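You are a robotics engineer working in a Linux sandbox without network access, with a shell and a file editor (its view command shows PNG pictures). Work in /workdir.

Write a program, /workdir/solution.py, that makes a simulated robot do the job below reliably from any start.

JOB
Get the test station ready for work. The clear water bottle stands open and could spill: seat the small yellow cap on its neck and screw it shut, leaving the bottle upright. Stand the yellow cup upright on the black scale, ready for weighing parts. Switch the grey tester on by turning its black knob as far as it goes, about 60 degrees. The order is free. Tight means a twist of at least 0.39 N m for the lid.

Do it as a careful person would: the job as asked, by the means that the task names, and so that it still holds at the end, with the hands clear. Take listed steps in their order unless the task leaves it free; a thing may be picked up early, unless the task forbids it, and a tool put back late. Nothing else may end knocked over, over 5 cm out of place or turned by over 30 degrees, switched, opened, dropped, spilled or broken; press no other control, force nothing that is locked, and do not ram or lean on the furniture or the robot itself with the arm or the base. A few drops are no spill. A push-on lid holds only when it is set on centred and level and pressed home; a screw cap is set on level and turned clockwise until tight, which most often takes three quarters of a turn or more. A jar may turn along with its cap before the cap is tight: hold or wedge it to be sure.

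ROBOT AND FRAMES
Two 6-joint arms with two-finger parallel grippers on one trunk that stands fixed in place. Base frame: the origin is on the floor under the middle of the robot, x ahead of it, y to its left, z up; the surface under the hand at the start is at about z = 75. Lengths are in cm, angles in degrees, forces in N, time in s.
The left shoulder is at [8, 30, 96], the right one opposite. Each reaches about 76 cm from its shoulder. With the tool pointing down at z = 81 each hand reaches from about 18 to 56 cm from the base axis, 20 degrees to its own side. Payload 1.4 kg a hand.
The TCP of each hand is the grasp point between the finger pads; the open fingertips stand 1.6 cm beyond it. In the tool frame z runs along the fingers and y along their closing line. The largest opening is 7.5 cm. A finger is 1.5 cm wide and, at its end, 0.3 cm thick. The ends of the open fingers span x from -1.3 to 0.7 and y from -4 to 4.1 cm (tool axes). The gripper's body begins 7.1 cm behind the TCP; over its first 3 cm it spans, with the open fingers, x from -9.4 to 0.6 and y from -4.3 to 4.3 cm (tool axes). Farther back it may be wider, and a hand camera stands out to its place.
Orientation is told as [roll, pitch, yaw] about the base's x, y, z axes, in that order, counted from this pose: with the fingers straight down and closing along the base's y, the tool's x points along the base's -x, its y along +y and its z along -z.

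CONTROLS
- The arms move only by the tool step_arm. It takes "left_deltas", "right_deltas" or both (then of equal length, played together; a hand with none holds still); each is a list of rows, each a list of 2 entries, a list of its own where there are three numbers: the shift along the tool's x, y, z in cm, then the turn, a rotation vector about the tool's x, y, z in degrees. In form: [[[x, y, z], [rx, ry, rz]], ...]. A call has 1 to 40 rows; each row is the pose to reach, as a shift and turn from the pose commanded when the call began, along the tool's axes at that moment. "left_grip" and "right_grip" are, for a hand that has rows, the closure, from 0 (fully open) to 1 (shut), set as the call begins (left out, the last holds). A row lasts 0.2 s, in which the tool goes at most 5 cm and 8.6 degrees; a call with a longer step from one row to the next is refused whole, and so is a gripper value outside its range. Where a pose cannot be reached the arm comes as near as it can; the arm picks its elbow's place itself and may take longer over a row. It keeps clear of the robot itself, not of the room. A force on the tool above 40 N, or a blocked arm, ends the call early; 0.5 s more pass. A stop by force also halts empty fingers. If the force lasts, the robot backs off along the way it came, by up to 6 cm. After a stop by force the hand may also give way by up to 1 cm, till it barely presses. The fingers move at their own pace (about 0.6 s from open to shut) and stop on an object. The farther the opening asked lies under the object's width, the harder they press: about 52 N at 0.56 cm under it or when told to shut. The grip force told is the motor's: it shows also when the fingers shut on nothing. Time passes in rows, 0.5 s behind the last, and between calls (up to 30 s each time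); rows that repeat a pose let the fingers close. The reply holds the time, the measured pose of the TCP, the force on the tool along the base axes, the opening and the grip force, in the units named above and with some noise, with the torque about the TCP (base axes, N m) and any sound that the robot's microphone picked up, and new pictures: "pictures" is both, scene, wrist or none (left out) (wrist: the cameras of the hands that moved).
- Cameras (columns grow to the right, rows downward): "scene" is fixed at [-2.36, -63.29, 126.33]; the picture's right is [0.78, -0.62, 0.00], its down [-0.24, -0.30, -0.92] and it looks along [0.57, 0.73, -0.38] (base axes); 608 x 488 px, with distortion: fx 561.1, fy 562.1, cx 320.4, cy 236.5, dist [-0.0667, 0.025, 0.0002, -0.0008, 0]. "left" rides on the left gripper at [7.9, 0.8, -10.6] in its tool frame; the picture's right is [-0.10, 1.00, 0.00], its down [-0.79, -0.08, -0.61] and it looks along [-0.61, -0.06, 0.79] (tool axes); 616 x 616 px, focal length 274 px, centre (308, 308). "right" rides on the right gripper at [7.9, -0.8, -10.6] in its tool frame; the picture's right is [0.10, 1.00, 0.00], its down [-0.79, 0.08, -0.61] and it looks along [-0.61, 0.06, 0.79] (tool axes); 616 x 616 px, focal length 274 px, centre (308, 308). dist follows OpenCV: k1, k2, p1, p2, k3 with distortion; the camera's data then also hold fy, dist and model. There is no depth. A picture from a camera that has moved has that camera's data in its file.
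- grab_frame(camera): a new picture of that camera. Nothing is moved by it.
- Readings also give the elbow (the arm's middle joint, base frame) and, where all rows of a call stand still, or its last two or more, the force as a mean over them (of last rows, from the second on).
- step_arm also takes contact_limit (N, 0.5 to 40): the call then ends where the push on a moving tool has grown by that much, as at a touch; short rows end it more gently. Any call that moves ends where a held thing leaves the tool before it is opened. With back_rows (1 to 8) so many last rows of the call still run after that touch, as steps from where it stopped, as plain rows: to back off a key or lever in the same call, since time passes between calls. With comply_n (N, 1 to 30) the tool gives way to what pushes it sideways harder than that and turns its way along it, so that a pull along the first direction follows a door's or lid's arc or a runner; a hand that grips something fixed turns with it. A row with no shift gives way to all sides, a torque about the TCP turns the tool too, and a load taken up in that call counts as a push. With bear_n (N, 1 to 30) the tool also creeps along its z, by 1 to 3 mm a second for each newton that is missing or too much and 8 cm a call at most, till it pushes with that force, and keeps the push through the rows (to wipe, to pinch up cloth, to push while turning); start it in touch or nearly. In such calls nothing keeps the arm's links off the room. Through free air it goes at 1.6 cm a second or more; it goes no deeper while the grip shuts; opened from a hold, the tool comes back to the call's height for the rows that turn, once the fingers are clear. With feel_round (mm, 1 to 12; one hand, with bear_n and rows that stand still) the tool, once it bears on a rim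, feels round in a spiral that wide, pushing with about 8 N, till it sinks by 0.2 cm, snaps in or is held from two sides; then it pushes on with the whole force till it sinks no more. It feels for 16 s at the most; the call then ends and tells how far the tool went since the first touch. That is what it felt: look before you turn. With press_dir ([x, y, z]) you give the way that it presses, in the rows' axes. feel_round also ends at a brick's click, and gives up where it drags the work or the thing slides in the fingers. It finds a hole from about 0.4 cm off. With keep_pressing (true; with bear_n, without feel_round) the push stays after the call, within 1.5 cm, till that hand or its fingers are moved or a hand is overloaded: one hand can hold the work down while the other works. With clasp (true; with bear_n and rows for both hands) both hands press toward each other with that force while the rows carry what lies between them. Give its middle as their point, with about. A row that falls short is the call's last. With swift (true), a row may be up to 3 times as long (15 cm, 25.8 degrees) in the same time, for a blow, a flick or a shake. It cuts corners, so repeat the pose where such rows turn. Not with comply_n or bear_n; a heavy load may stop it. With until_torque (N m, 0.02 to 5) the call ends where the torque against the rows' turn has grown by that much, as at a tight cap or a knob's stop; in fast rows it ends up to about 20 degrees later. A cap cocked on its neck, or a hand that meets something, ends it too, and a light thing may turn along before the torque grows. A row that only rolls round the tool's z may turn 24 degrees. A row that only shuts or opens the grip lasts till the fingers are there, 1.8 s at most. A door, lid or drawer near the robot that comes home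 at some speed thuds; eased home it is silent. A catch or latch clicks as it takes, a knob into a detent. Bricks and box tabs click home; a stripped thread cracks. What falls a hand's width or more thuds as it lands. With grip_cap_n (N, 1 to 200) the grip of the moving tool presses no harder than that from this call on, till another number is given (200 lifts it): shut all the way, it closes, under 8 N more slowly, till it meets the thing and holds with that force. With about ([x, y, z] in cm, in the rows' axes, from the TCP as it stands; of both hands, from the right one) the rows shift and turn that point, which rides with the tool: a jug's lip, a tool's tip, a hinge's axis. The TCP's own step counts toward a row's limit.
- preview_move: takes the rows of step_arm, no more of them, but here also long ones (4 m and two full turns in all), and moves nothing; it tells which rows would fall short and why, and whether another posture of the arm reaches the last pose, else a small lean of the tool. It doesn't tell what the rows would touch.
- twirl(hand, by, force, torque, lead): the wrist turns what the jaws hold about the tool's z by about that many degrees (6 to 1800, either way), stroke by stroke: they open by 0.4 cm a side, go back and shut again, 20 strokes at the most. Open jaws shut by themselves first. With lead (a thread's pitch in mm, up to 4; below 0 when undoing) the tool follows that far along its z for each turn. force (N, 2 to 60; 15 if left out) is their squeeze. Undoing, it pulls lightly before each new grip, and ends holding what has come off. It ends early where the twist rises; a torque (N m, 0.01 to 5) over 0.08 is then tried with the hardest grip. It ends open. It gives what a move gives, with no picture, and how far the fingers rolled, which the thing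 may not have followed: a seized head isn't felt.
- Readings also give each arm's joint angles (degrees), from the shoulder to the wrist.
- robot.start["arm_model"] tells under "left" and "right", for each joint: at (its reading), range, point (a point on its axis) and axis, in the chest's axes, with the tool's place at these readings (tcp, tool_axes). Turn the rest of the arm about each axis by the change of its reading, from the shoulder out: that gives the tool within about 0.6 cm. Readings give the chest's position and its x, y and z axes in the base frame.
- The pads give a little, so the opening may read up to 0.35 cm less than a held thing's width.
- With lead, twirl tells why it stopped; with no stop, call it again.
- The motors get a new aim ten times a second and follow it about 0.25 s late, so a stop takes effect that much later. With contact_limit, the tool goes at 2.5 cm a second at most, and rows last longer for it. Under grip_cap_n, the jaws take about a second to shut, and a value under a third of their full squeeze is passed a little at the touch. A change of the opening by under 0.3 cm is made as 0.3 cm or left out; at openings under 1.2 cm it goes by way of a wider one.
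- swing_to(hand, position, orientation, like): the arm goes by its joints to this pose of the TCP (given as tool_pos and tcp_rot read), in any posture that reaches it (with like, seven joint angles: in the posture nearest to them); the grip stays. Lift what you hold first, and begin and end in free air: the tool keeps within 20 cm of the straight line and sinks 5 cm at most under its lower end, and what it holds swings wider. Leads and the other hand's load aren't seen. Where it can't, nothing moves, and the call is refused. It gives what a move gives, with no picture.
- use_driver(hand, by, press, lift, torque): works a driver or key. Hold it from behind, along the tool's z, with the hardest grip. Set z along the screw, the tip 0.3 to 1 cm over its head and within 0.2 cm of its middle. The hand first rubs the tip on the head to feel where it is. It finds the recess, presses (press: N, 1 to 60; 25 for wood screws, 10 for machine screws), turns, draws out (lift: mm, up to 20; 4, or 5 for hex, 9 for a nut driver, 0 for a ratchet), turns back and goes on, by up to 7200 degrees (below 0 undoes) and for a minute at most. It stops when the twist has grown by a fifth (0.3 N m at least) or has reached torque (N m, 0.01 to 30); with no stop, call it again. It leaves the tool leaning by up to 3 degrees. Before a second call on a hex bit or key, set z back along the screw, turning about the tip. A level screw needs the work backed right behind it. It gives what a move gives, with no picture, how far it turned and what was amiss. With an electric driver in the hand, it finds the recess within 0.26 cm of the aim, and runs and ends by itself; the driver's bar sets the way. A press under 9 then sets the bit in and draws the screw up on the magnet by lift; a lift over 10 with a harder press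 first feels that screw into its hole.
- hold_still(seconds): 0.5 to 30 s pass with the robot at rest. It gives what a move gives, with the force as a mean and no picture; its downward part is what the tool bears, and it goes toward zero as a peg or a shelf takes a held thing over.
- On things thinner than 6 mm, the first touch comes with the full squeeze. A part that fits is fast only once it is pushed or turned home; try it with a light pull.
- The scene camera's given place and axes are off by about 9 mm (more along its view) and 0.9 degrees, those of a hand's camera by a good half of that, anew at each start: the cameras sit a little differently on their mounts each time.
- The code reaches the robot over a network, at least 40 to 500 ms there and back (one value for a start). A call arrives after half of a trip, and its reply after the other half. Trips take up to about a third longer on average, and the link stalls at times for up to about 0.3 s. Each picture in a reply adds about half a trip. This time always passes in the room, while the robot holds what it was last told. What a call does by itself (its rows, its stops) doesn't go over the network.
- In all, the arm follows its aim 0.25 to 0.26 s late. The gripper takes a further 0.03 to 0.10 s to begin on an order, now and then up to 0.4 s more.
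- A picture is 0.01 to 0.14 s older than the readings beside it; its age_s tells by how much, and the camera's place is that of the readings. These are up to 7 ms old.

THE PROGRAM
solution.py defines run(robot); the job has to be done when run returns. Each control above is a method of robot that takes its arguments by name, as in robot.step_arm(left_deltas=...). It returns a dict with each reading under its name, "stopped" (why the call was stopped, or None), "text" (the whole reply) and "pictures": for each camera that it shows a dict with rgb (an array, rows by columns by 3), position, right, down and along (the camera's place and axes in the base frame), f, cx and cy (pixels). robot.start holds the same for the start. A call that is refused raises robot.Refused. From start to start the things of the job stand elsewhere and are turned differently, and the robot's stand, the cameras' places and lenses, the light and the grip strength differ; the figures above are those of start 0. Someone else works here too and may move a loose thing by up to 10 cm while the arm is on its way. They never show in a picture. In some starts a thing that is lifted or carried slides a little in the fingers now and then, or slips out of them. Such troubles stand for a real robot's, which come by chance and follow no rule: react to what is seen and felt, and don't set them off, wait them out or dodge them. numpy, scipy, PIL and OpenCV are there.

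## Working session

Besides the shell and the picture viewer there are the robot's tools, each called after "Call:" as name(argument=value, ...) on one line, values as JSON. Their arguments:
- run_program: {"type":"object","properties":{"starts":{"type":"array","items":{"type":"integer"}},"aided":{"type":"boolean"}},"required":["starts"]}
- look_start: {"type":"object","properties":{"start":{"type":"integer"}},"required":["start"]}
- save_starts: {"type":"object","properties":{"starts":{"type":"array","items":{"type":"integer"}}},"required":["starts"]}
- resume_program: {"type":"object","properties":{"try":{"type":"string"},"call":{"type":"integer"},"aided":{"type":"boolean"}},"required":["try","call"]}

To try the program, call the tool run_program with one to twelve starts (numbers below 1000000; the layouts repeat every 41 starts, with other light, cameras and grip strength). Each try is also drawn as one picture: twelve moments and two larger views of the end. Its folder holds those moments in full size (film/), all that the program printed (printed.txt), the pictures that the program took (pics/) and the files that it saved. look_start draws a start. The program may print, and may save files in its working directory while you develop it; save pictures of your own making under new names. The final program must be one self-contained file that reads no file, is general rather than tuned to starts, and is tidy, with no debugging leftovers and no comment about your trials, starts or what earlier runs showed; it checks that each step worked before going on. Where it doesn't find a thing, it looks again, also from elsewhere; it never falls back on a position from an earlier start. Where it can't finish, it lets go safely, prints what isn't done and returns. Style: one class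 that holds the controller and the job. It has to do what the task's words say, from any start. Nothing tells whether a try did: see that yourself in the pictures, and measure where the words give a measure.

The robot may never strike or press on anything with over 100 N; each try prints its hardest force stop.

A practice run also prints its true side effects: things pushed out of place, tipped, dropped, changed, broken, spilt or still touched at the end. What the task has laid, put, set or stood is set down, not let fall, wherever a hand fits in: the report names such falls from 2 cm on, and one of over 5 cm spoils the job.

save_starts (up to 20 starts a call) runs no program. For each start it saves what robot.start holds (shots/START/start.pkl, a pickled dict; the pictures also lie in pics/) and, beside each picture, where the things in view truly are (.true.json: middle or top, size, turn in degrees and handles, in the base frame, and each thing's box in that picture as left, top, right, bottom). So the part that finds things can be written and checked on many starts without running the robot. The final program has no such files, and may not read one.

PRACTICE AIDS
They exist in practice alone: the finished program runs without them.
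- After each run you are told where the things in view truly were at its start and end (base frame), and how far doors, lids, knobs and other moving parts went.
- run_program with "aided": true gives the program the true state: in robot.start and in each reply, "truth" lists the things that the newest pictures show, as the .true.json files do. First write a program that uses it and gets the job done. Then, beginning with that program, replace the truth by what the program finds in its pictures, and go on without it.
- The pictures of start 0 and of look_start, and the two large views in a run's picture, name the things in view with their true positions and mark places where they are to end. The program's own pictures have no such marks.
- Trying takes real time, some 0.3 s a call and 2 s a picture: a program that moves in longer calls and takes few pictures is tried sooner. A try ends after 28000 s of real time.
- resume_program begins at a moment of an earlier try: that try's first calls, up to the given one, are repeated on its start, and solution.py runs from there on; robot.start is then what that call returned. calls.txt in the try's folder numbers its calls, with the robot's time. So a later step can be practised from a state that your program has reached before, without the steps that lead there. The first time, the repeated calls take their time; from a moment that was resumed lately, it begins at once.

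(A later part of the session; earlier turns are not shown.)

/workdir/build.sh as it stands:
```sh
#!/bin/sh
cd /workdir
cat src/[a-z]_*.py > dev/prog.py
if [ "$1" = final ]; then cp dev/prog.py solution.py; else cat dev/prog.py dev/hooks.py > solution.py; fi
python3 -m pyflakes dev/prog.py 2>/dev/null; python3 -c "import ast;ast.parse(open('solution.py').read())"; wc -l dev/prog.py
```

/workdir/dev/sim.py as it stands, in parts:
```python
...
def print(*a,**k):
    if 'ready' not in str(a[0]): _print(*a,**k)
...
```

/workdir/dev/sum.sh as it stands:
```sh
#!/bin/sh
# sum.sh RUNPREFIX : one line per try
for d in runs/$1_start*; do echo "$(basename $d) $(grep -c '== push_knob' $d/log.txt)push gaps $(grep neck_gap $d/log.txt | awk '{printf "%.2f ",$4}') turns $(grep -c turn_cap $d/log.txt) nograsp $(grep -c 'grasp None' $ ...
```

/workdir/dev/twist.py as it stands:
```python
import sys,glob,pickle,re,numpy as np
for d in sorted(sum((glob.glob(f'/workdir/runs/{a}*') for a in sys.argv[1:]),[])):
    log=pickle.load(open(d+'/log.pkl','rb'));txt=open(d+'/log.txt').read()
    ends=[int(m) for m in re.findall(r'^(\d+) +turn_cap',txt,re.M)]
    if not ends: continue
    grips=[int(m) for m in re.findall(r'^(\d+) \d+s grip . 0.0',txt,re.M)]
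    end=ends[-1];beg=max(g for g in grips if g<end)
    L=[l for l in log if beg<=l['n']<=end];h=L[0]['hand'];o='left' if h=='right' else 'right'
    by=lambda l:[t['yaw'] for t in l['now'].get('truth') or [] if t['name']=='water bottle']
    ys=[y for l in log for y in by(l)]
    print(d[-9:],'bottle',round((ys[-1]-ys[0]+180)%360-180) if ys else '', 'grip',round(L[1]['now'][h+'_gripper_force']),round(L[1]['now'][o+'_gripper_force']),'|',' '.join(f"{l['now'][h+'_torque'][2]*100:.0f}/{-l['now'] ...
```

Call:
run_program(starts=[54000,54004,54007,54012,54019,54021,54026,54028,54030,54031,54035,54036], aided=true)

```text
start 54000: the program ran to its end; ended at 385 s after 165 calls; force stops 0; side effects: none; picture: runs/049_start54000/film.png
truly, at the start (base frame, cm): plastic cup middle [36.6, -16.8, 80.0], turned -119.0 degrees; bench scale pan top [62.8, -23.2, 76.8], turned -135.0 degrees; tester power knob middle [74.2, -6.6, 79.0], turned to 0.0 degrees (shut 0.0, open 60.0); water bottle middle [47.9, 10.5, 85.6], turned 111.0 degrees; batch card middle [33.9, -32.5, 75.1], turned -131.0 degrees; rubber stamp middle [43.8, -39.6, 78.9], turned -125.0 degrees; test switch lever middle [42.5, -21.2, 75.3], turned to -0.0 degrees (shut 0.0, open 16.0); marker pen middle [49.5, -32.5, 75.9], turned -50.0 degrees; test switch middle [43.5, -20.2, 75.3], turned -135.0 degrees; bench scale tare button middle [51.5, -19.7, 76.9], slid to -0.0 (shut 0.0, open 0.2); sponge middle [38.2, -49.5, 76.6]; ink pad middle [25.3, -42.6, 75.8], turned -135.0 degrees; bench scale middle [61.5, -21.9, 75.9], turned -135.0 degrees; switch wire middle [54.2, -10.7, 75.1]; switch wire middle [52.9, -9.4, 75.1]; lid middle [62.9, 20.5, 75.6], turned -135.0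 degrees
truly, at the end (base frame, cm): plastic cup middle [63.5, -23.3, 81.8], turned -141.0 degrees; bench scale pan top [62.8, -23.2, 76.8], turned -135.0 degrees; tester power knob middle [74.2, -6.6, 79.0], turned to 60.0 degrees (shut 0.0, open 60.0); water bottle middle [48.0, 10.6, 85.6], turned 111.0 degrees; ink pad middle [25.3, -42.6, 75.8], turned -135.0 degrees; batch card middle [33.9, -32.5, 75.1], turned -131.0 degrees; rubber stamp middle [43.8, -39.6, 78.9], turned -125.0 degrees; sponge middle [38.2, -49.5, 76.6]; pliers middle [24.0, -54.0, 75.8], turned -40.0 degrees; lid middle [48.0, 10.6, 96.0], turned -18.0 degrees; marker pen middle [49.5, -32.5, 75.9], turned -50.0 degrees; test switch lever middle [42.5, -21.2, 75.3], turned to -0.0 degrees (shut 0.0, open 16.0); test switch middle [43.5, -20.2, 75.3], turned -135.0 degrees; bench scale tare button middle [51.5, -19.7, 76.9], slid to -0.0 (shut 0.0, open 0.2); parts bin middle [49.1, -66.1, 81.2], turned -135.0 degrees; parts bin middle [61.9, -53.4, 81.2], turned -135.0 degrees
truly, parts that move: tester power knob turns from 0 (shut) to 60 (open) degrees: 0 at the start, 0 to 60 on the way, 60 at the end; test switch lever turns from 0 (shut) to 16 (open) degrees: -0 at the start, -0 to -0 on the way, -0 at the end; bench scale tare button slides from 0 (shut) to 2 (open) mm: -0 at the start, -0 to -0 on the way, -0 at the end
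The cap is home, with a twist of 0.68 N m.
The test station is ready.

start 54004: the program ran to its end; ended at 347 s after 171 calls; force stops 0; side effects: none; picture: runs/049_start54004/film.png
truly, at the start (base frame, cm): plastic cup middle [48.3, -4.9, 80.0], turned 166.0 degrees; bench scale pan top [62.8, -23.2, 76.8], turned -135.0 degrees; tester power knob middle [74.2, -6.6, 79.0], turned to 0.0 degrees (shut 0.0, open 60.0); water bottle middle [44.5, 6.0, 85.6], turned 29.0 degrees; batch card middle [33.9, -32.5, 75.1], turned -131.0 degrees; rubber stamp middle [43.8, -39.6, 78.9], turned -125.0 degrees; test switch lever middle [42.5, -21.2, 75.3], turned to -0.0 degrees (shut 0.0, open 16.0); marker pen middle [49.5, -32.5, 75.9], turned -50.0 degrees; test switch middle [43.5, -20.2, 75.3], turned -135.0 degrees; bench scale tare button middle [51.5, -19.7, 76.9], slid to -0.0 (shut 0.0, open 0.2); sponge middle [38.2, -49.5, 76.6]; ink pad middle [25.3, -42.6, 75.8], turned -135.0 degrees; bench scale middle [61.5, -21.9, 75.9], turned -135.0 degrees; switch wire middle [54.2, -10.7, 75.1]; lid middle [62.9, 20.5, 75.6], turned -135.0 degrees; switch wire middle [52.9, -9.4, 75.1]
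truly, at the end (base frame, cm): plastic cup middle [63.3, -23.1, 81.8], turned 143.0 degrees; bench scale pan top [62.8, -23.2, 76.8], turned -135.0 degrees; tester power knob middle [74.2, -6.6, 79.0], turned to 60.0 degrees (shut 0.0, open 60.0); water bottle middle [44.9, 6.3, 85.6], turned 22.0 degrees; ink pad middle [25.3, -42.6, 75.8], turned -135.0 degrees; batch card middle [33.9, -32.5, 75.1], turned -131.0 degrees; rubber stamp middle [43.8, -39.6, 78.9], turned -125.0 degrees; sponge middle [38.2, -49.5, 76.6]; pliers middle [24.0, -54.0, 75.8], turned -40.0 degrees; marker pen middle [49.5, -32.5, 75.9], turned -50.0 degrees; test switch lever middle [42.5, -21.2, 75.3], turned to -0.0 degrees (shut 0.0, open 16.0); lid middle [44.9, 6.3, 96.0], turned -17.0 degrees; test switch middle [43.5, -20.2, 75.3], turned -135.0 degrees; bench scale tare button middle [51.5, -19.7, 76.9], slid to -0.0 (shut 0.0, open 0.2); parts bin middle [49.1, -66.1, 81.2], turned -135.0 degrees; parts bin middle [61.9, -53.4, 81.2], turned -135.0 degrees
truly, parts that move: tester power knob turns from 0 (shut) to 60 (open) degrees: 0 at the start, 0 to 60 on the way, 60 at the end; test switch lever turns from 0 (shut) to 16 (open) degrees: -0 at the start, -0 to -0 on the way, -0 at the end; bench scale tare button slides from 0 (shut) to 2 (open) mm: -0 at the start, -0 to -0 on the way, -0 at the end; tenth switch lever turns from 0 (shut) to 16 (open) degrees: -0 at the start, -0 to -0 on the way, -0 at the end; first switch lever turns from 0 (shut) to 16 (open) degrees: -0 at the start, -0 to -0 on the way, -0 at the end
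The cap is home, with a twist of 0.70 N m.
The test station is ready.

start 54007: the program ran to its end; ended at 323 s after 163 calls; force stops 0; side effects: none; picture: runs/049_start54007/film.png
truly, at the start (base frame, cm): plastic cup middle [42.8, -20.5, 80.0], turned 61.0 degrees; bench scale pan top [70.8, -2.0, 76.8], turned -90.0 degrees; tester power knob middle [67.1, 17.8, 79.0], turned to 0.0 degrees (shut 0.0, open 60.0); water bottle middle [42.6, 8.6, 85.6], turned 126.0 degrees; lid middle [40.0, 29.0, 75.6], turned -90.0 degrees; thin wire end middle [39.7, 34.8, 75.1], turned -79.0 degrees; plug block middle [56.7, 33.8, 75.7], turned -91.0 degrees; batch card middle [57.0, -29.0, 75.1], turned -86.0 degrees; switch wire middle [38.6, 47.3, 75.1]; ink pad middle [58.0, -42.2, 75.8], turned -90.0 degrees; plug block middle [60.3, 34.3, 75.4], turned -86.0 degrees; black wire middle [57.4, 41.1, 75.3]; tenth switch lever middle [41.1, 51.9, 75.3], turned to -0.0 degrees (shut 0.0, open 16.0); first switch lever middle [35.0, 52.1, 75.3], turned to -0.0 degrees (shut 0.0, open 16.0); test switch middle [55.0, -13.5, 75.3], turned -90.0 degrees; red wire middle [59.1, 41.4, 75.3]
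truly, at the end (base frame, cm): plastic cup middle [71.3, -1.8, 81.8], turned 89.0 degrees; bench scale pan top [70.8, -2.0, 76.8], turned -90.0 degrees; tester power knob middle [67.1, 17.8, 79.0], turned to 60.0 degrees (shut 0.0, open 60.0); water bottle middle [42.9, 8.8, 85.6], turned 122.0 degrees; switch wire middle [38.6, 47.3, 75.1]; micro switch middle [35.0, 53.5, 75.3], turned -90.0 degrees; lid middle [42.9, 8.8, 96.0], turned 22.0 degrees; micro switch middle [41.1, 53.2, 75.4], turned -91.0 degrees; ink pad middle [58.0, -42.2, 75.8], turned -90.0 degrees; plug block middle [56.7, 33.8, 75.7], turned -91.0 degrees; black wire middle [57.4, 41.1, 75.3]; switch wire middle [38.2, 65.3, 75.1]; batch card middle [57.0, -29.0, 75.1], turned -86.0 degrees; switch wire middle [42.0, 64.4, 75.2]; red wire middle [59.1, 41.4, 75.3]; switch wire middle [40.8, 65.7, 75.3]
truly, parts that move: tester power knob turns from 0 (shut) to 60 (open) degrees: 0 at the start, 0 to 60 on the way, 60 at the end; tenth switch lever turns from 0 (shut) to 16 (open) degrees: -0 at the start, -0 to -0 on the way, -0 at the end; first switch lever turns from 0 (shut) to 16 (open) degrees: -0 at the start, -0 to -0 on the way, -0 at the end; bench scale tare button slides from 0 (shut) to 2 (open) mm: -0 at the start, -0 to -0 on the way, -0 at the end; test switch lever turns from 0 (shut) to 16 (open) degrees: -0 at the start, -0 to -0 on the way, -0 at the end
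The cap is home, with a twist of 0.76 N m.
The test station is ready.

start 54012: the program ran to its end; ended at 337 s after 177 calls; force stops 0; side effects: none; picture: runs/049_start54012/film.png
truly, at the start (base frame, cm): plastic cup middle [36.8, -0.1, 80.0], turned 21.0 degrees; bench scale pan top [59.3, -26.7, 76.8], turned -135.0 degrees; tester power knob middle [70.7, -10.1, 79.0], turned to 0.0 degrees (shut 0.0, open 60.0); water bottle middle [45.5, 7.1, 85.6], turned 5.0 degrees; test switch lever middle [39.0, -24.7, 75.3], turned to -0.0 degrees (shut 0.0, open 16.0); test switch middle [39.9, -23.7, 75.3], turned -135.0 degrees; marker pen middle [46.0, -36.1, 75.9], turned -50.0 degrees; bench scale tare button middle [48.0, -23.3, 76.9], slid to -0.0 (shut 0.0, open 0.2); rubber stamp middle [40.3, -43.1, 78.9], turned -125.0 degrees; batch card middle [30.4, -36.1, 75.1], turned -131.0 degrees; bench scale middle [58.0, -25.5, 75.9], turned -135.0 degrees; switch wire middle [50.7, -14.2, 75.1]; switch wire middle [49.4, -12.9, 75.1]; sponge middle [34.6, -53.0, 76.6]; lid middle [59.4, 17.0, 75.6], turned -135.0 degrees; ink pad middle [21.8, -46.1, 75.8], turned -135.0 degrees
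truly, at the end (base frame, cm): plastic cup middle [60.0, -26.8, 81.8], turned -20.0 degrees; bench scale pan top [59.3, -26.7, 76.8], turned -135.0 degrees; tester power knob middle [70.7, -10.1, 79.0], turned to 60.0 degrees (shut 0.0, open 60.0); water bottle middle [45.4, 6.9, 85.6], turned -7.0 degrees; rubber stamp middle [40.3, -43.1, 78.9], turned -125.0 degrees; batch card middle [30.4, -36.1, 75.1], turned -131.0 degrees; ink pad middle [21.8, -46.1, 75.8], turned -135.0 degrees; sponge middle [34.6, -53.0, 76.6]; marker pen middle [46.0, -36.1, 75.9], turned -50.0 degrees; test switch lever middle [39.0, -24.7, 75.3], turned to -0.0 degrees (shut 0.0, open 16.0); test switch middle [39.9, -23.7, 75.3], turned -135.0 degrees; lid middle [45.4, 6.9, 96.0], turned 4.0 degrees; pliers middle [20.4, -57.6, 75.8], turned -40.0 degrees; bench scale tare button middle [48.0, -23.3, 76.9], slid to -0.0 (shut 0.0, open 0.2); bench scale middle [58.0, -25.5, 75.9], turned -135.0 degrees; switch wire middle [50.7, -14.2, 75.1]
truly, parts that move: tester power knob turns from 0 (shut) to 60 (open) degrees: 0 at the start, 0 to 60 on the way, 60 at the end; test switch lever turns from 0 (shut) to 16 (open) degrees: -0 at the start, -0 to -0 on the way, -0 at the end; bench scale tare button slides from 0 (shut) to 2 (open) mm: -0 at the start, -0 to -0 on the way, -0 at the end
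The cap is home, with a twist of 0.93 N m.
The test station is ready.

start 54019: the program ran to its end; ended at 337 s after 169 calls; force stops 0; side effects: none; picture: runs/049_start54019/film.png
truly, at the start (base frame, cm): plastic cup middle [48.1, -13.0, 80.0], turned 150.0 degrees; bench scale pan top [62.8, -30.3, 76.8], turned -135.0 degrees; tester power knob middle [74.2, -13.7, 79.0], turned to 0.0 degrees (shut 0.0, open 60.0); water bottle middle [48.1, 3.8, 85.6], turned -11.0 degrees; test switch lever middle [42.5, -28.2, 75.3], turned to -0.0 degrees (shut 0.0, open 16.0); test switch middle [43.5, -27.3, 75.3], turned -135.0 degrees; bench scale tare button middle [51.5, -26.8, 76.9], slid to -0.0 (shut 0.0, open 0.2); batch card middle [33.9, -39.6, 75.1], turned -131.0 degrees; marker pen middle [49.5, -39.6, 75.9], turned -50.0 degrees; rubber stamp middle [43.8, -46.7, 78.9], turned -125.0 degrees; switch wire middle [52.9, -16.5, 75.1]; switch wire middle [54.2, -17.8, 75.1]; bench scale middle [61.5, -29.0, 75.9], turned -135.0 degrees; ink pad middle [25.3, -49.6, 75.8], turned -135.0 degrees; sponge middle [38.2, -56.6, 76.6]; lid middle [62.9, 13.4, 75.6], turned -135.0 degrees
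truly, at the end (base frame, cm): plastic cup middle [63.4, -30.2, 81.8], turned 131.0 degrees; bench scale pan top [62.8, -30.3, 76.8], turned -135.0 degrees; tester power knob middle [74.2, -13.7, 79.0], turned to 60.0 degrees (shut 0.0, open 60.0); water bottle middle [48.3, 3.9, 85.6], turned -11.0 degrees; batch card middle [33.9, -39.6, 75.1], turned -131.0 degrees; ink pad middle [25.3, -49.6, 75.8], turned -135.0 degrees; rubber stamp middle [43.8, -46.7, 78.9], turned -125.0 degrees; test switch lever middle [42.5, -28.2, 75.3], turned to -0.0 degrees (shut 0.0, open 16.0); test switch middle [43.5, -27.3, 75.3], turned -135.0 degrees; sponge middle [38.2, -56.6, 76.6]; marker pen middle [49.5, -39.6, 75.9], turned -50.0 degrees; bench scale tare button middle [51.5, -26.8, 76.9], slid to -0.0 (shut 0.0, open 0.2); pliers middle [24.0, -61.1, 75.8], turned -40.0 degrees; lid middle [48.3, 3.9, 96.0], turned 22.0 degrees; switch wire middle [52.9, -16.5, 75.1]; switch wire middle [54.2, -17.8, 75.1]
truly, parts that move: tester power knob turns from 0 (shut) to 60 (open) degrees: 0 at the start, 0 to 60 on the way, 60 at the end; test switch lever turns from 0 (shut) to 16 (open) degrees: -0 at the start, -0 to -0 on the way, -0 at the end; bench scale tare button slides from 0 (shut) to 2 (open) mm: -0 at the start, -0 to -0 on the way, -0 at the end; first switch lever turns from 0 (shut) to 16 (open) degrees: -0 at the start, -0 to -0 on the way, -0 at the end
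The cap is home, with a twist of 0.68 N m.
The test station is ready.

start 54021: the program ran to its end; ended at 346 s after 169 calls; force stops 0; side effects: none; picture: runs/049_start54021/film.png
truly, at the start (base frame, cm): plastic cup middle [22.4, -29.4, 80.0], turned -69.0 degrees; bench scale pan top [28.0, -65.8, 76.8], turned -180.0 degrees; tester power knob middle [47.8, -62.1, 79.0], turned to 0.0 degrees (shut 0.0, open 60.0); water bottle middle [41.4, -29.0, 85.6], turned 26.0 degrees; lid middle [59.0, -35.0, 75.6], turned -180.0 degrees; front wire end of the test switch middle [44.8, -48.1, 75.1], turned 5.0 degrees; plug block middle [63.8, -51.7, 75.7], turned 179.0 degrees; switch wire middle [30.8, -49.1, 75.1]; switch wire middle [77.3, -33.6, 75.1]; plug block middle [64.3, -55.3, 75.4], turned -176.0 degrees; black wire middle [71.1, -52.4, 75.3]; red wire middle [71.4, -54.1, 75.3]; plug block middle [63.8, -59.4, 75.4], turned 179.0 degrees; micro switch middle [83.5, -30.0, 75.3], turned -180.0 degrees; micro switch middle [83.2, -36.1, 75.4], turned 179.0 degrees; plug block middle [64.3, -63.3, 75.4], turned -176.0 degrees
truly, at the end (base frame, cm): plastic cup middle [28.2, -66.1, 81.8], turned -168.0 degrees; bench scale pan top [28.0, -65.8, 76.8], turned -180.0 degrees; tester power knob middle [47.8, -62.1, 79.0], turned to 60.0 degrees (shut 0.0, open 60.0); water bottle middle [41.4, -29.1, 85.6], turned 18.0 degrees; lid middle [41.4, -29.1, 96.0], turned -88.0 degrees; switch wire middle [30.8, -49.1, 75.1]; switch wire middle [30.8, -50.9, 75.1]; bench scale tare button middle [22.5, -55.4, 76.9], slid to -0.0 (shut 0.0, open 0.2); test switch middle [16.5, -50.0, 75.3], turned -180.0 degrees; bench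 scale middle [28.0, -64.0, 75.9], turned -180.0 degrees; marker pen middle [12.0, -63.0, 75.9], turned -95.0 degrees; batch card middle [1.0, -52.0, 75.1], turned -176.0 degrees
truly, parts that move: tester power knob turns from 0 (shut) to 60 (open) degrees: 0 at the start, 0 to 60 on the way, 60 at the end; bench scale tare button slides from 0 (shut) to 2 (open) mm: -0 at the start, -0 to -0 on the way, -0 at the end; top bench pedestal drawer slides from 0 (shut) to 455 (open) mm: 0 at the start, 0 to 0 on the way, 0 at the end; tenth switch lever turns from 0 (shut) to 16 (open) degrees: -0 at the start, -0 to -0 on the way, -0 at the end; first switch lever turns from 0 (shut) to 16 (open) degrees: -0 at the start, -0 to -0 on the way, -0 at the end
The cap is home, with a twist of 0.86 N m.
The test station is ready.

start 54026: the program ran to its end; ended at 340 s after 169 calls; force stops 0; side effects: none; picture: runs/049_start54026/film.png
truly, at the start (base frame, cm): plastic cup middle [40.2, -10.5, 80.0], turned -134.0 degrees; bench scale pan top [65.8, 3.0, 76.8], turned -90.0 degrees; tester power knob middle [62.1, 22.8, 79.0], turned to 0.0 degrees (shut 0.0, open 60.0); water bottle middle [24.3, 14.4, 85.6], turned 91.0 degrees; lid middle [35.0, 34.0, 75.6], turned -90.0 degrees; thin wire end middle [34.7, 39.8, 75.1], turned -79.0 degrees; ink pad middle [53.0, -37.2, 75.8], turned -90.0 degrees; batch card middle [52.0, -24.0, 75.1], turned -86.0 degrees; plug block middle [51.7, 38.8, 75.7], turned -91.0 degrees; plug block middle [55.3, 39.3, 75.4], turned -86.0 degrees; black wire middle [52.4, 46.1, 75.3]; plug block middle [59.4, 38.8, 75.4], turned -91.0 degrees; red wire middle [54.1, 46.4, 75.3]; test switch lever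 middle [50.0, -9.9, 75.3], turned to -0.0 degrees (shut 0.0, open 16.0); switch wire middle [33.6, 52.3, 75.1]; test switch middle [50.0, -8.5, 75.3], turned -90.0 degrees
truly, at the end (base frame, cm): plastic cup middle [66.7, 3.4, 81.8], turned -131.0 degrees; bench scale pan top [65.8, 3.0, 76.8], turned -90.0 degrees; tester power knob middle [62.1, 22.8, 79.0], turned to 60.0 degrees (shut 0.0, open 60.0); water bottle middle [24.4, 14.6, 85.6], turned 92.0 degrees; lid middle [24.4, 14.6, 96.0], turned -20.0 degrees; switch wire middle [33.6, 52.3, 75.1]; micro switch middle [30.0, 58.5, 75.3], turned -90.0 degrees; micro switch middle [36.1, 58.2, 75.4], turned -91.0 degrees; ink pad middle [53.0, -37.2, 75.8], turned -90.0 degrees; plug block middle [51.7, 38.8, 75.7], turned -91.0 degrees; black wire middle [52.4, 46.1, 75.3]; plug block middle [55.3, 39.3, 75.4], turned -86.0 degrees; red wire middle [54.1, 46.4, 75.3]; front wire end of the test switch middle [48.1, 19.8, 75.1], turned 95.0 degrees; batch card middle [52.0, -24.0, 75.1], turned -86.0 degrees; ferrite core middle [53.1, 54.0, 75.7], turned -87.0 degrees
truly, parts that move: tester power knob turns from 0 (shut) to 60 (open) degrees: 0 at the start, 0 to 60 on the way, 60 at the end; test switch lever turns from 0 (shut) to 16 (open) degrees: -0 at the start, -0 to -0 on the way, -0 at the end; first switch lever turns from 0 (shut) to 16 (open) degrees: -0 at the start, -0 to -0 on the way, -0 at the end; bench scale tare button slides from 0 (shut) to 2 (open) mm: -0 at the start, -0 to -0 on the way, -0 at the end; tenth switch lever turns from 0 (shut) to 16 (open) degrees: -0 at the start, -0 to -0 on the way, -0 at the end
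The cap is home, with a twist of 1.04 N m.
The test station is ready.

start 54028: the program ran to its end; ended at 331 s after 169 calls; force stops 0; side effects: none; picture: runs/049_start54028/film.png
truly, at the start (base frame, cm): plastic cup middle [46.0, -4.6, 80.0], turned 180.0 degrees; bench scale pan top [62.8, -30.3, 76.8], turned -135.0 degrees; tester power knob middle [74.2, -13.7, 79.0], turned to 0.0 degrees (shut 0.0, open 60.0); water bottle middle [44.3, 10.9, 85.6], turned 126.0 degrees; test switch lever middle [42.5, -28.2, 75.3], turned to -0.0 degrees (shut 0.0, open 16.0); test switch middle [43.5, -27.3, 75.3], turned -135.0 degrees; bench scale tare button middle [51.5, -26.8, 76.9], slid to -0.0 (shut 0.0, open 0.2); batch card middle [33.9, -39.6, 75.1], turned -131.0 degrees; marker pen middle [49.5, -39.6, 75.9], turned -50.0 degrees; rubber stamp middle [43.8, -46.7, 78.9], turned -125.0 degrees; switch wire middle [52.9, -16.5, 75.1]; switch wire middle [54.2, -17.8, 75.1]; bench scale middle [61.5, -29.0, 75.9], turned -135.0 degrees; ink pad middle [25.3, -49.6, 75.8], turned -135.0 degrees; sponge middle [38.2, -56.6, 76.6]; lid middle [62.9, 13.4, 75.6], turned -135.0 degrees
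truly, at the end (base frame, cm): plastic cup middle [63.8, -30.1, 81.8], turned 156.0 degrees; bench scale pan top [62.8, -30.3, 76.8], turned -135.0 degrees; tester power knob middle [74.2, -13.7, 79.0], turned to 60.0 degrees (shut 0.0, open 60.0); water bottle middle [44.5, 11.0, 85.6], turned 124.0 degrees; batch card middle [33.9, -39.6, 75.1], turned -131.0 degrees; ink pad middle [25.3, -49.6, 75.8], turned -135.0 degrees; rubber stamp middle [43.8, -46.7, 78.9], turned -125.0 degrees; lid middle [44.5, 11.0, 96.0], turned 35.0 degrees; test switch lever middle [42.5, -28.2, 75.3], turned to -0.0 degrees (shut 0.0, open 16.0); test switch middle [43.5, -27.3, 75.3], turned -135.0 degrees; sponge middle [38.2, -56.6, 76.6]; marker pen middle [49.5, -39.6, 75.9], turned -50.0 degrees; bench scale tare button middle [51.5, -26.8, 76.9], slid to -0.0 (shut 0.0, open 0.2); pliers middle [24.0, -61.1, 75.8], turned -40.0 degrees; switch wire middle [52.9, -16.5, 75.1]; switch wire middle [54.2, -17.8, 75.1]
truly, parts that move: tester power knob turns from 0 (shut) to 60 (open) degrees: 0 at the start, 0 to 60 on the way, 60 at the end; test switch lever turns from 0 (shut) to 16 (open) degrees: -0 at the start, -0 to -0 on the way, -0 at the end; bench scale tare button slides from 0 (shut) to 2 (open) mm: -0 at the start, -0 to -0 on the way, -0 at the end; first switch lever turns from 0 (shut) to 16 (open) degrees: -0 at the start, -0 to -0 on the way, -0 at the end; tenth switch lever turns from 0 (shut) to 16 (open) degrees: -0 at the start, -0 to -0 on the way, -0 at the end
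The cap is home, with a twist of 0.71 N m.
The test station is ready.

start 54030: the program ran to its end; ended at 339 s after 173 calls; force stops 0; side effects: none; picture: runs/049_start54030/film.png
truly, at the start (base frame, cm): plastic cup middle [47.5, -13.1, 80.0], turned 123.0 degrees; bench scale pan top [75.8, -17.0, 76.8], turned -90.0 degrees; tester power knob middle [72.1, 2.8, 79.0], turned to 0.0 degrees (shut 0.0, open 60.0); water bottle middle [35.4, -12.0, 85.6], turned 145.0 degrees; switch wire middle [43.6, 32.3, 75.1]; first switch lever middle [40.0, 37.1, 75.3], turned to -0.0 degrees (shut 0.0, open 16.0); micro switch middle [40.0, 38.5, 75.3], turned -90.0 degrees; tenth switch lever middle [46.1, 36.9, 75.3], turned to -0.0 degrees (shut 0.0, open 16.0); micro switch middle [46.1, 38.2, 75.4], turned -91.0 degrees; lid middle [45.0, 14.0, 75.6], turned -90.0 degrees; switch wire middle [43.2, 50.3, 75.1]; test switch middle [60.0, -28.5, 75.3], turned -90.0 degrees; switch wire middle [47.0, 49.4, 75.2]; switch wire middle [45.8, 50.7, 75.3]; black wire middle [62.4, 26.1, 75.3]; ferrite core middle [63.1, 34.0, 75.7], turned -87.0 degrees
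truly, at the end (base frame, cm): plastic cup middle [76.2, -16.1, 81.8], turned 71.0 degrees; bench scale pan top [75.8, -17.0, 76.8], turned -90.0 degrees; tester power knob middle [72.1, 2.8, 79.0], turned to 60.0 degrees (shut 0.0, open 60.0); water bottle middle [35.4, -12.1, 85.6], turned 143.0 degrees; lid middle [35.4, -12.1, 96.0], turned 70.0 degrees; micro switch middle [40.0, 38.5, 75.3], turned -90.0 degrees; switch wire middle [43.6, 32.3, 75.1]; test switch middle [60.0, -28.5, 75.3], turned -90.0 degrees; batch card middle [62.0, -44.0, 75.1], turned -86.0 degrees; black wire middle [62.4, 26.1, 75.3]
truly, parts that move: tester power knob turns from 0 (shut) to 60 (open) degrees: 0 at the start, 0 to 60 on the way, 60 at the end; first switch lever turns from 0 (shut) to 16 (open) degrees: -0 at the start, -0 to -0 on the way, -0 at the end; tenth switch lever turns from 0 (shut) to 16 (open) degrees: -0 at the start, -0 to -0 on the way, -0 at the end; bench scale tare button slides from 0 (shut) to 2 (open) mm: -0 at the start, -0 to -0 on the way, -0 at the end; test switch lever turns from 0 (shut) to 16 (open) degrees: -0 at the start, -0 to -0 on the way, -0 at the end; fourteenth switch lever turns from 0 (shut) to 16 (open) degrees: -0 at the start, -0 to -0 on the way, -0 at the end
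The cap is home, with a twist of 0.69 N m.
The test station is ready.

start 54031: the program ran to its end; ended at 409 s after 172 calls; force stops 0; side effects: none; picture: runs/049_start54031/film.png
truly, at the start (base frame, cm): plastic cup middle [47.1, -21.0, 80.0], turned -158.0 degrees; bench scale pan top [80.8, -12.0, 76.8], turned -90.0 degrees; tester power knob middle [77.1, 7.8, 79.0], turned to 0.0 degrees (shut 0.0, open 60.0); water bottle middle [38.7, -6.8, 85.6], turned 55.0 degrees; switch wire middle [48.6, 37.3, 75.1]; first switch lever middle [45.0, 42.1, 75.3], turned to -0.0 degrees (shut 0.0, open 16.0); lid middle [50.0, 19.0, 75.6], turned -90.0 degrees; micro switch middle [45.0, 43.5, 75.3], turned -90.0 degrees; tenth switch lever middle [51.1, 41.9, 75.3], turned to -0.0 degrees (shut 0.0, open 16.0); micro switch middle [51.1, 43.2, 75.4], turned -91.0 degrees; test switch middle [65.0, -23.5, 75.3], turned -90.0 degrees; switch wire middle [48.2, 55.3, 75.1]; plug block middle [66.7, 23.8, 75.7], turned -91.0 degrees; switch wire middle [52.0, 54.4, 75.2]; black wire middle [67.4, 31.1, 75.3]; switch wire middle [50.8, 55.7, 75.3]
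truly, at the end (base frame, cm): plastic cup middle [77.6, -12.9, 81.8], turned -178.0 degrees; bench scale pan top [80.8, -12.0, 76.8], turned -90.0 degrees; tester power knob middle [77.1, 7.8, 79.0], turned to 60.0 degrees (shut 0.0, open 60.0); water bottle middle [38.9, -6.7, 85.6], turned 55.0 degrees; lid middle [38.9, -6.7, 96.0], turned -25.0 degrees; switch wire middle [48.6, 37.3, 75.1]
truly, parts that move: tester power knob turns from 0 (shut) to 60 (open) degrees: 0 at the start, 0 to 60 on the way, 60 at the end; first switch lever turns from 0 (shut) to 16 (open) degrees: -0 at the start, -0 to -0 on the way, -0 at the end; tenth switch lever turns from 0 (shut) to 16 (open) degrees: -0 at the start, -0 to -0 on the way, -0 at the end; bench scale tare button slides from 0 (shut) to 2 (open) mm: -0 at the start, -0 to -0 on the way, -0 at the end; test switch lever turns from 0 (shut) to 16 (open) degrees: -0 at the start, -0 to -0 on the way, -0 at the end
The cap is home, with a twist of 0.72 N m.
The test station is ready.

start 54035: the program ran to its end; ended at 389 s after 185 calls; force stops 0; side effects: none; picture: runs/049_start54035/film.png
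truly, at the start (base frame, cm): plastic cup middle [31.8, -17.8, 80.0], turned -47.0 degrees; bench scale pan top [62.8, -30.3, 76.8], turned -135.0 degrees; tester power knob middle [74.2, -13.7, 79.0], turned to 0.0 degrees (shut 0.0, open 60.0); water bottle middle [42.1, 1.4, 85.6], turned 30.0 degrees; test switch lever middle [42.5, -28.2, 75.3], turned to -0.0 degrees (shut 0.0, open 16.0); test switch middle [43.5, -27.3, 75.3], turned -135.0 degrees; batch card middle [33.9, -39.6, 75.1], turned -131.0 degrees; bench scale tare button middle [51.5, -26.8, 76.9], slid to -0.0 (shut 0.0, open 0.2); marker pen middle [49.5, -39.6, 75.9], turned -50.0 degrees; rubber stamp middle [43.8, -46.7, 78.9], turned -125.0 degrees; switch wire middle [52.9, -16.5, 75.1]; switch wire middle [54.2, -17.8, 75.1]; bench scale middle [61.5, -29.0, 75.9], turned -135.0 degrees; ink pad middle [25.3, -49.6, 75.8], turned -135.0 degrees; sponge middle [38.2, -56.6, 76.6]; lid middle [62.9, 13.4, 75.6], turned -135.0 degrees
truly, at the end (base frame, cm): plastic cup middle [63.5, -30.2, 81.8], turned -57.0 degrees; bench scale pan top [62.8, -30.3, 76.8], turned -135.0 degrees; tester power knob middle [74.2, -13.7, 79.0], turned to 60.0 degrees (shut 0.0, open 60.0); water bottle middle [42.4, 1.6, 85.6], turned 26.0 degrees; batch card middle [33.9, -39.6, 75.1], turned -131.0 degrees; ink pad middle [25.3, -49.6, 75.8], turned -135.0 degrees; rubber stamp middle [43.8, -46.7, 78.9], turned -125.0 degrees; test switch lever middle [42.5, -28.2, 75.3], turned to -0.0 degrees (shut 0.0, open 16.0); test switch middle [43.5, -27.3, 75.3], turned -135.0 degrees; sponge middle [38.2, -56.6, 76.6]; marker pen middle [49.5, -39.6, 75.9], turned -50.0 degrees; bench scale tare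 button middle [51.5, -26.8, 76.9], slid to -0.0 (shut 0.0, open 0.2); pliers middle [24.0, -61.1, 75.8], turned -40.0 degrees; lid middle [42.4, 1.6, 96.0], turned -71.0 degrees; switch wire middle [52.9, -16.5, 75.1]; switch wire middle [54.2, -17.8, 75.1]
truly, parts that move: tester power knob turns from 0 (shut) to 60 (open) degrees: 0 at the start, 0 to 60 on the way, 60 at the end; test switch lever turns from 0 (shut) to 16 (open) degrees: -0 at the start, -0 to -0 on the way, -0 at the end; bench scale tare button slides from 0 (shut) to 2 (open) mm: -0 at the start, -0 to -0 on the way, -0 at the end; first switch lever turns from 0 (shut) to 16 (open) degrees: -0 at the start, -0 to -0 on the way, -0 at the end; top bench pedestal drawer slides from 0 (shut) to 455 (open) mm: 0 at the start, 0 to 0 on the way, 0 at the end; tenth switch lever turns from 0 (shut) to 16 (open) degrees: -0 at the start, -0 to -0 on the way, -0 at the end
Trouble: the right arm was stopped: stopped in row 7 (right hand): the held thing left the tool; the commanded pose is now the measured one.
Trouble: the cup has slipped out of the fingers.
The cap is home, with a twist of 0.83 N m.
The test station is ready.

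start 54036: the program ran to its end; ended at 340 s after 168 calls; force stops 0; side effects: none; picture: runs/049_start54036/film.png
truly, at the start (base frame, cm): plastic cup middle [37.9, -2.3, 80.0], turned -169.0 degrees; bench scale pan top [62.8, -23.2, 76.8], turned -135.0 degrees; tester power knob middle [74.2, -6.6, 79.0], turned to 0.0 degrees (shut 0.0, open 60.0); water bottle middle [42.8, 7.8, 85.6], turned 40.0 degrees; batch card middle [33.9, -32.5, 75.1], turned -131.0 degrees; rubber stamp middle [43.8, -39.6, 78.9], turned -125.0 degrees; test switch lever middle [42.5, -21.2, 75.3], turned to -0.0 degrees (shut 0.0, open 16.0); marker pen middle [49.5, -32.5, 75.9], turned -50.0 degrees; test switch middle [43.5, -20.2, 75.3], turned -135.0 degrees; bench scale tare button middle [51.5, -19.7, 76.9], slid to -0.0 (shut 0.0, open 0.2); sponge middle [38.2, -49.5, 76.6]; ink pad middle [25.3, -42.6, 75.8], turned -135.0 degrees; bench scale middle [61.5, -21.9, 75.9], turned -135.0 degrees; switch wire middle [54.2, -10.7, 75.1]; switch wire middle [52.9, -9.4, 75.1]; lid middle [62.9, 20.5, 75.6], turned -135.0 degrees
truly, at the end (base frame, cm): plastic cup middle [63.8, -23.0, 81.8], turned 172.0 degrees; bench scale pan top [62.8, -23.2, 76.8], turned -135.0 degrees; tester power knob middle [74.2, -6.6, 79.0], turned to 60.0 degrees (shut 0.0, open 60.0); water bottle middle [42.9, 8.0, 85.6], turned 37.0 degrees; ink pad middle [25.3, -42.6, 75.8], turned -135.0 degrees; batch card middle [33.9, -32.5, 75.1], turned -131.0 degrees; rubber stamp middle [43.8, -39.6, 78.9], turned -125.0 degrees; sponge middle [38.2, -49.5, 76.6]; pliers middle [24.0, -54.0, 75.8], turned -40.0 degrees; lid middle [42.9, 8.0, 96.0], turned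 -3.0 degrees; marker pen middle [49.5, -32.5, 75.9], turned -50.0 degrees; test switch lever middle [42.5, -21.2, 75.3], turned to -0.0 degrees (shut 0.0, open 16.0); test switch middle [43.5, -20.2, 75.3], turned -135.0 degrees; bench scale tare button middle [51.5, -19.7, 76.9], slid to -0.0 (shut 0.0, open 0.2); parts bin middle [49.1, -66.1, 81.2], turned -135.0 degrees; parts bin middle [61.9, -53.4, 81.2], turned -135.0 degrees
truly, parts that move: tester power knob turns from 0 (shut) to 60 (open) degrees: 0 at the start, 0 to 60 on the way, 60 at the end; test switch lever turns from 0 (shut) to 16 (open) degrees: -0 at the start, -0 to -0 on the way, -0 at the end; bench scale tare button slides from 0 (shut) to 2 (open) mm: -0 at the start, -0 to -0 on the way, -0 at the end; tenth switch lever turns from 0 (shut) to 16 (open) degrees: -0 at the start, -0 to -0 on the way, -0 at the end; first switch lever turns from 0 (shut) to 16 (open) degrees: -0 at the start, -0 to -0 on the way, -0 at the end
The cap is home, with a twist of 0.64 N m.
The test station is ready.
```

```bash
cd /workdir; dev/sum.sh 049; grep -h "^shade" runs/049*/log.txt | tr '\n' ' '
```

```text
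049_start54000 1push gaps 0.48 0.44 0.20  turns 4 nograsp 0 reach 0 veto 0  cpu 20 calls 165 rss 296
049_start54004 1push gaps 0.48 0.44 0.24  turns 4 nograsp 0 reach 0 veto 0  cpu 20 calls 171 rss 296
049_start54007 1push gaps 0.48 0.40 0.20  turns 4 nograsp 0 reach 0 veto 0  cpu 18 calls 163 rss 296
049_start54012 1push gaps 0.48 0.40 0.20  turns 4 nograsp 0 reach 0 veto 0  cpu 22 calls 177 rss 296
049_start54019 1push gaps 0.48 0.48 0.24  turns 4 nograsp 0 reach 2 veto 0  cpu 21 calls 169 rss 296
049_start54021 1push gaps 0.52 0.44 0.20  turns 4 nograsp 0 reach 0 veto 0  cpu 20 calls 169 rss 296
049_start54026 1push gaps 0.48 0.40 0.20  turns 4 nograsp 0 reach 0 veto 1  cpu 19 calls 169 rss 297
049_start54028 1push gaps 0.48 0.40 0.20  turns 4 nograsp 0 reach 0 veto 0  cpu 21 calls 169 rss 296
049_start54030 1push gaps 0.48 0.44 0.20  turns 4 nograsp 0 reach 0 veto 0  cpu 19 calls 173 rss 296
049_start54031 1push gaps 0.48 0.44 0.24  turns 4 nograsp 0 reach 0 veto 0  cpu 16 calls 172 rss 296
049_start54035 1push gaps 0.48 0.44 0.24  turns 4 nograsp 0 reach 0 veto 0 !! drive the right arm was stopped: stopped in row 7 (right hand): the held thing left the tool; the commanded;!! check_grasp the cup has slipped out of the fingers; cpu 24 calls 185 rss 296
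049_start54036 1push gaps 0.48 0.44 0.24  turns 4 nograsp 0 reach 0 veto 0  cpu 20 calls 168 rss 296
shade -0.09 shade -0.11 shade -0.14 shade -0.13 shade -0.14 shade -0.04 shade -0.07 shade -0.04 shade -0.09 shade -0.03 shade -0.08 shade -0.03 
```

```bash
cd /workdir; grep -l -i "crack" runs/*/log.txt runs/*/printed.txt 2>/dev/null | head; grep -h -o "heard[^']*" runs/04*/log.txt | sed 's/[0-9.]\+/N/g' | sort | uniq -c | sort -rn | head; python3 dev/twist.py 049 2>/dev/null | cut -c1-150; grep -n -B5 -A8 -m1 "!! drive" runs/049_start54035/log.txt | sed 's/ |.*//; s/miss \(\[[^]]*\]\) \[[^]]*\]/\1/; s/  */ /g' | cut -c1-150
```

```text
runs/023_start221/log.txt
    113 heard: click
      5 heard: thud
      1 heard: thud, thud
tart54000 bottle 0 grip 55 37 | 65/64 74/62 -13/-5
tart54004 bottle -7 grip 59 36 | 36/28 63/55 80/59 -2/5
tart54007 bottle -4 grip 58 37 | 60/48 74/58 85/67 0/11
tart54012 bottle -12 grip 56 33 | 59/44 69/43 63/34 56/47 96/89 14/37
tart54019 bottle 0 grip 51 37 | 56/41 72/63 -5/-1
tart54021 bottle -8 grip 56 34 | 52/49 62/44 71/56 94/78 3/17
tart54026 bottle 1 grip 51 39 | 58/31 75/52 63/52 120/89 48/58
tart54028 bottle -2 grip 51 40 | 55/42 68/49 82/60 11/18
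tart54030 bottle -2 grip 56 38 | 68/49 80/57 26/30
tart54031 bottle 0 grip 58 35 | 72/53 79/65 -3/15
tart54035 bottle -4 grip 59 35 | 62/51 73/57 89/78 32/51
tart54036 bottle -3 grip 52 39 | 59/49 77/51 64/49 -5/-9
71- plan the cup can't be set down as i 5.1 
72- [62.9 -30.3 76.8] -0.3
73-51 route 0.1s 1 
74-53 regain 0.0s None 
75- TEXT 53 ['stopped in row 7 (right hand): the held thing left the tool; the commanded pose is now the measured one']
76:!! drive the right arm was stopped: stopped in row 7 (right hand): the held thing left the tool; the commanded pose is now the measured one
77-54 look r scale[0.04 0.05] tester[0.07 0.03] cap[63. 13.4]
78- true cup [36.5, -22.0, 80.0] -47.0 0 
79-!! check_grasp the cup has slipped out of the fingers
80-== weigh_cup
81-== search cup
82-54 route 0.1s 1 
83-55 135s go r [32. -20.2 104. -14.9 15. -0.9] [0.05 -0.16 -0.01] F [-2 -3 -2] Tz 0.07 -0.01 gap 0.0 
84-56 look r bottle[0.09 -0.08] cup[0.04 0.06] scale[0.03 0.03] tester[0.04 0.01]
```

View /workdir/runs/049_start54035/film.png

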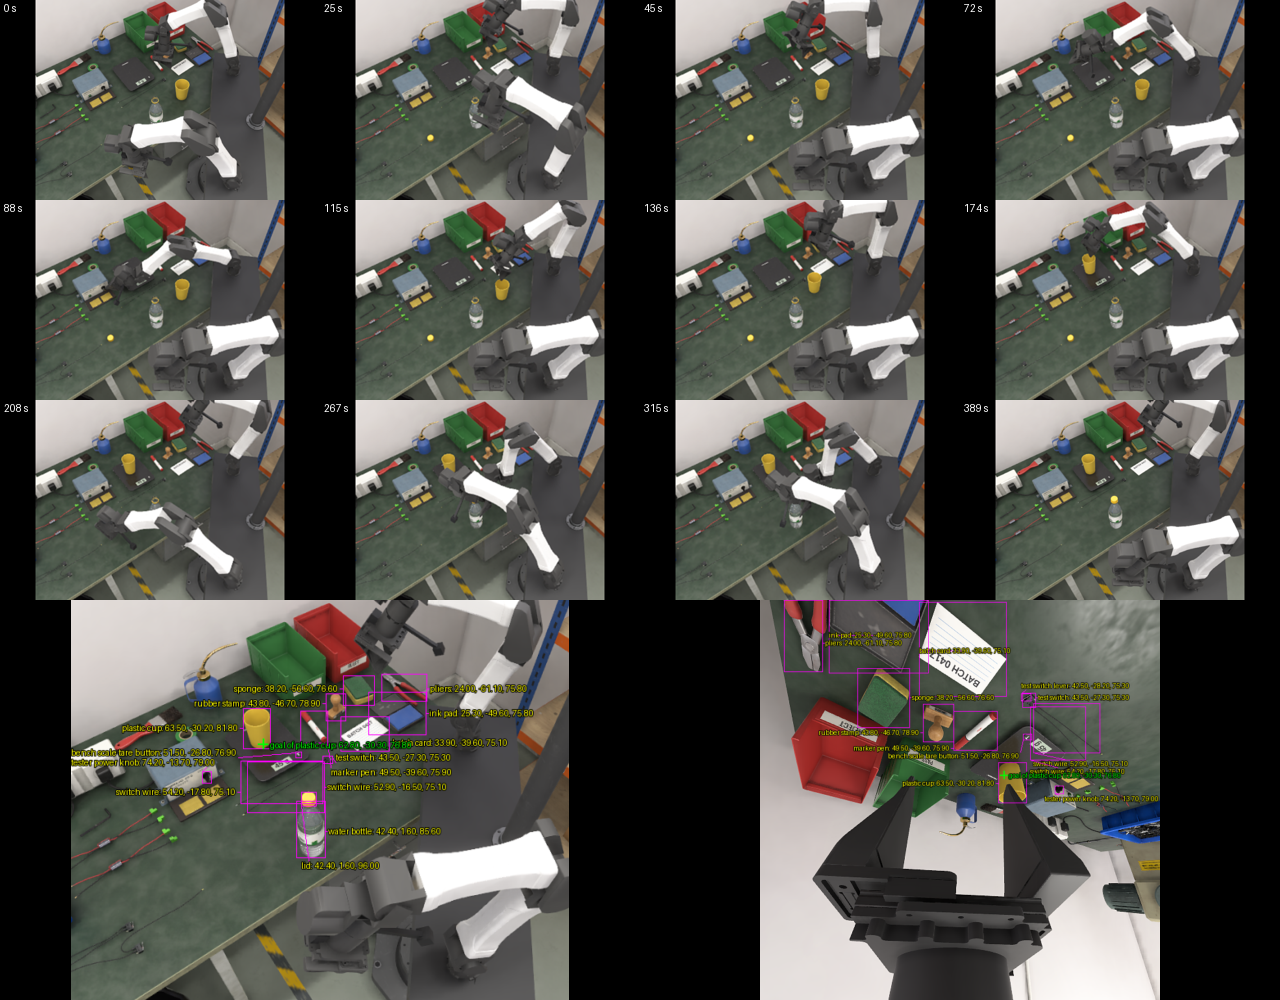

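```bash
cd /workdir; grep -n -i -B7 -A3 -m1 "crack" runs/023_start221/log.txt | sed 's/ |.*//; s/miss \(\[[^]]*\]\) \[[^]]*\]/\1/; s/  */ /g' | cut -c1-220; cat runs/023_start221/printed.txt | head -5; echo; grep -B12 -A3 "turn_cap 0.[0-9]s [01]\." runs/049_start54026/log.txt | sed 's/ |.*//; s/miss \(\[[^]]*\]\) \[[^]]*\]/\1/; s/  */ /g' | cut -c1-150
```

```text
225-142 351s go l [42.1 11.7 98.2 -60.7 46.5 2.6] [0.47 -1.31 1.63] F [-4 -1 2] Tz 0.02 -0.06 gap 3.04 
226-143 look l tester[0.27 0.36]
227- true cap [42.0, 10.8, 97.1] -132.0 3 
228- true bottle [41.8, 12.5, 85.7] -54.0 0 
229-144 355s go l [42.1 12.4 98.3 -61.5 44.6 2.2] [0.47 -0.52 0.74] F [-3 0 1] Tz 0.03 -0.03 gap 3.04 
230-145 356s grip l 4.5 -> 4.55 0.0
231-146 359s go l [41.3 12.5 97.4 4.7 42.2 -0.1] [0.05 0.01 -0.03] F [-5 6 -3] Tz -0.13 -0.06 gap 4.55 
232: TEXT 147 ['heard: crack, thud']
233-147 361s grip l 0.0 -> 2.06 52.0
234-!! tighten the cap is no longer on the neck
235-== recover
close_bottle: the bottle is not where it was
close_bottle: the bottle is not where it was
close_bottle: the cap is no longer on the neck
close_bottle: the left arm was stopped: stopped in row 4 (left hand): the held thing left the tool; the commanded pose is now the measured one
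Not done: the bottle is not shut

149 298s go l [24. 15. 96.4 -40.4 42.2 -0.1] [0.04 0.04 0.02] F [0 2 0] Tz -0.07 0.0 gap 4.54 
150 look l neck[0.16 0.03]
 true cap [24.4, 14.7, 96.0] -2.0 0 
 true bottle [24.3, 14.6, 85.7] 92.0 0 
151 301s go l [24. 15. 96.2 -40.6 41.5 -0.4] [0.03 -0.01 -0.15] F [-2 0 -2] Tz 0.05 -0.04 gap 4.54 
152 302s grip l 2.6 -> 3.08 31.0
153 303s grip l 0.0 -> 3.05 51.7
154 305s go l [24.1 15.2 96.2 -46.6 41.6 -1.6] [0.37 -0.16 0.4 ] F [1 -4 2] Tz 0.58 -0.31 gap 3.05 
155 306s go l [24.1 15.2 96.2 -53.3 41.6 -2.3] [0.31 -0.16 0.38] F [-3 -2 0] Tz 0.75 -0.52 gap 3.05 
156 308s go l [24.2 15.3 96.2 -60.6 41.8 -2.7] [0.33 -0.12 0.36] F [-3 -1 1] Tz 0.63 -0.52 gap 3.05 
157 309s go l [24.5 15.4 96.2 -66.4 41.3 -3.4] [0.54 0.01 0.33] F [1 -3 1] Tz 1.2 -0.89 gap 3.05 
158 310s go l [24.2 15.4 96.2 -64.4 41.7 -2.5] [0.05 0.18 0.04] F [3 0 3] Tz 0.48 -0.58 gap 3.05 
158 turn_cap 0.0s 1.045 
159 neck_gap 0.1s 0.2 
== let_go left
160 312s grip l 4.5 -> 4.45 0.1
```

```bash
cd /workdir; ./build.sh final; grep -n -i "truth\|open(\|pickle\|debug\|hook\|TODO\|start [0-9]" solution.py; tail -32 solution.py; python3 -c "
import random,os;random.seed(7);L=list(range(41));random.shuffle(L)
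S=[600000+random.randrange(9000)*41 for _ in L];S=[s+(k-s)%41 for s,k in zip(S,L)]
used={int(d.split('start')[1]) for d in os.listdir('runs') if 'start' in d and d.split('start')[1].isdigit()}
print(set(S)&used)
for i in range(0,41,12): print(S[i:i+12])"
```

```text
1589 dev/prog.py
1455:        """Hooks the cap's dipped edge behind the neck, levels it so that it sinks on, and starts the thread."""

    def attempt(self, step, *arguments):
        try:
            step(*arguments)
        except (RuntimeError, ValueError, self.robot.Refused) as trouble:
            print(f"Trouble: {trouble}.")
            return False
        return True

    def achieve(self, name, step):
        """Tries a step a few times; its own thing stays in the hand, but is taken anew for the third try."""
        return any(self.attempt(self.free_hands, keep) and self.attempt(step) for keep in (name, name, None, name))

    def work(self):
        """Does the three parts, gives those that failed a second round, and looks at the light cup once more."""
        self.attempt(self.survey)
        for name in THINGS:
            self.attempt(self.find, name)
        self.first_places = {name: self.foot(name) for name in POSTS if name in self.known}
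        steps = (("tester", self.switch_on), ("cup", self.weigh_cup), ("cap", self.close_bottle))
        done = {name: self.achieve(name, step) for name, step in steps}
        done.update((name, self.achieve(name, step)) for name, step in steps[::2] if not done[name])
        done["cup"] = self.achieve("cup", self.confirm_cup)
        self.attempt(self.free_hands)
        for hand in SIDE:
            self.attempt(self.park, hand)
        lacks = [lack for name, lack in LACKS.items() if not done[name]]
        print("Not done: " + "; ".join(lacks) + "." if lacks else "The test station is ready.")


def run(robot):
    Job(robot).work()
set()
[850149, 665476, 967950, 642182, 640049, 738344, 933457, 957160, 887210, 811015, 912778, 904402]
[842886, 801386, 766883, 720772, 763965, 654996, 801711, 952790, 932563, 830731, 901494, 793408]
[649179, 679295, 943890, 880872, 710807, 829801, 702126, 928458, 883300, 626339, 652111, 810768]
[828491, 835255, 933636, 906437, 646180]
```

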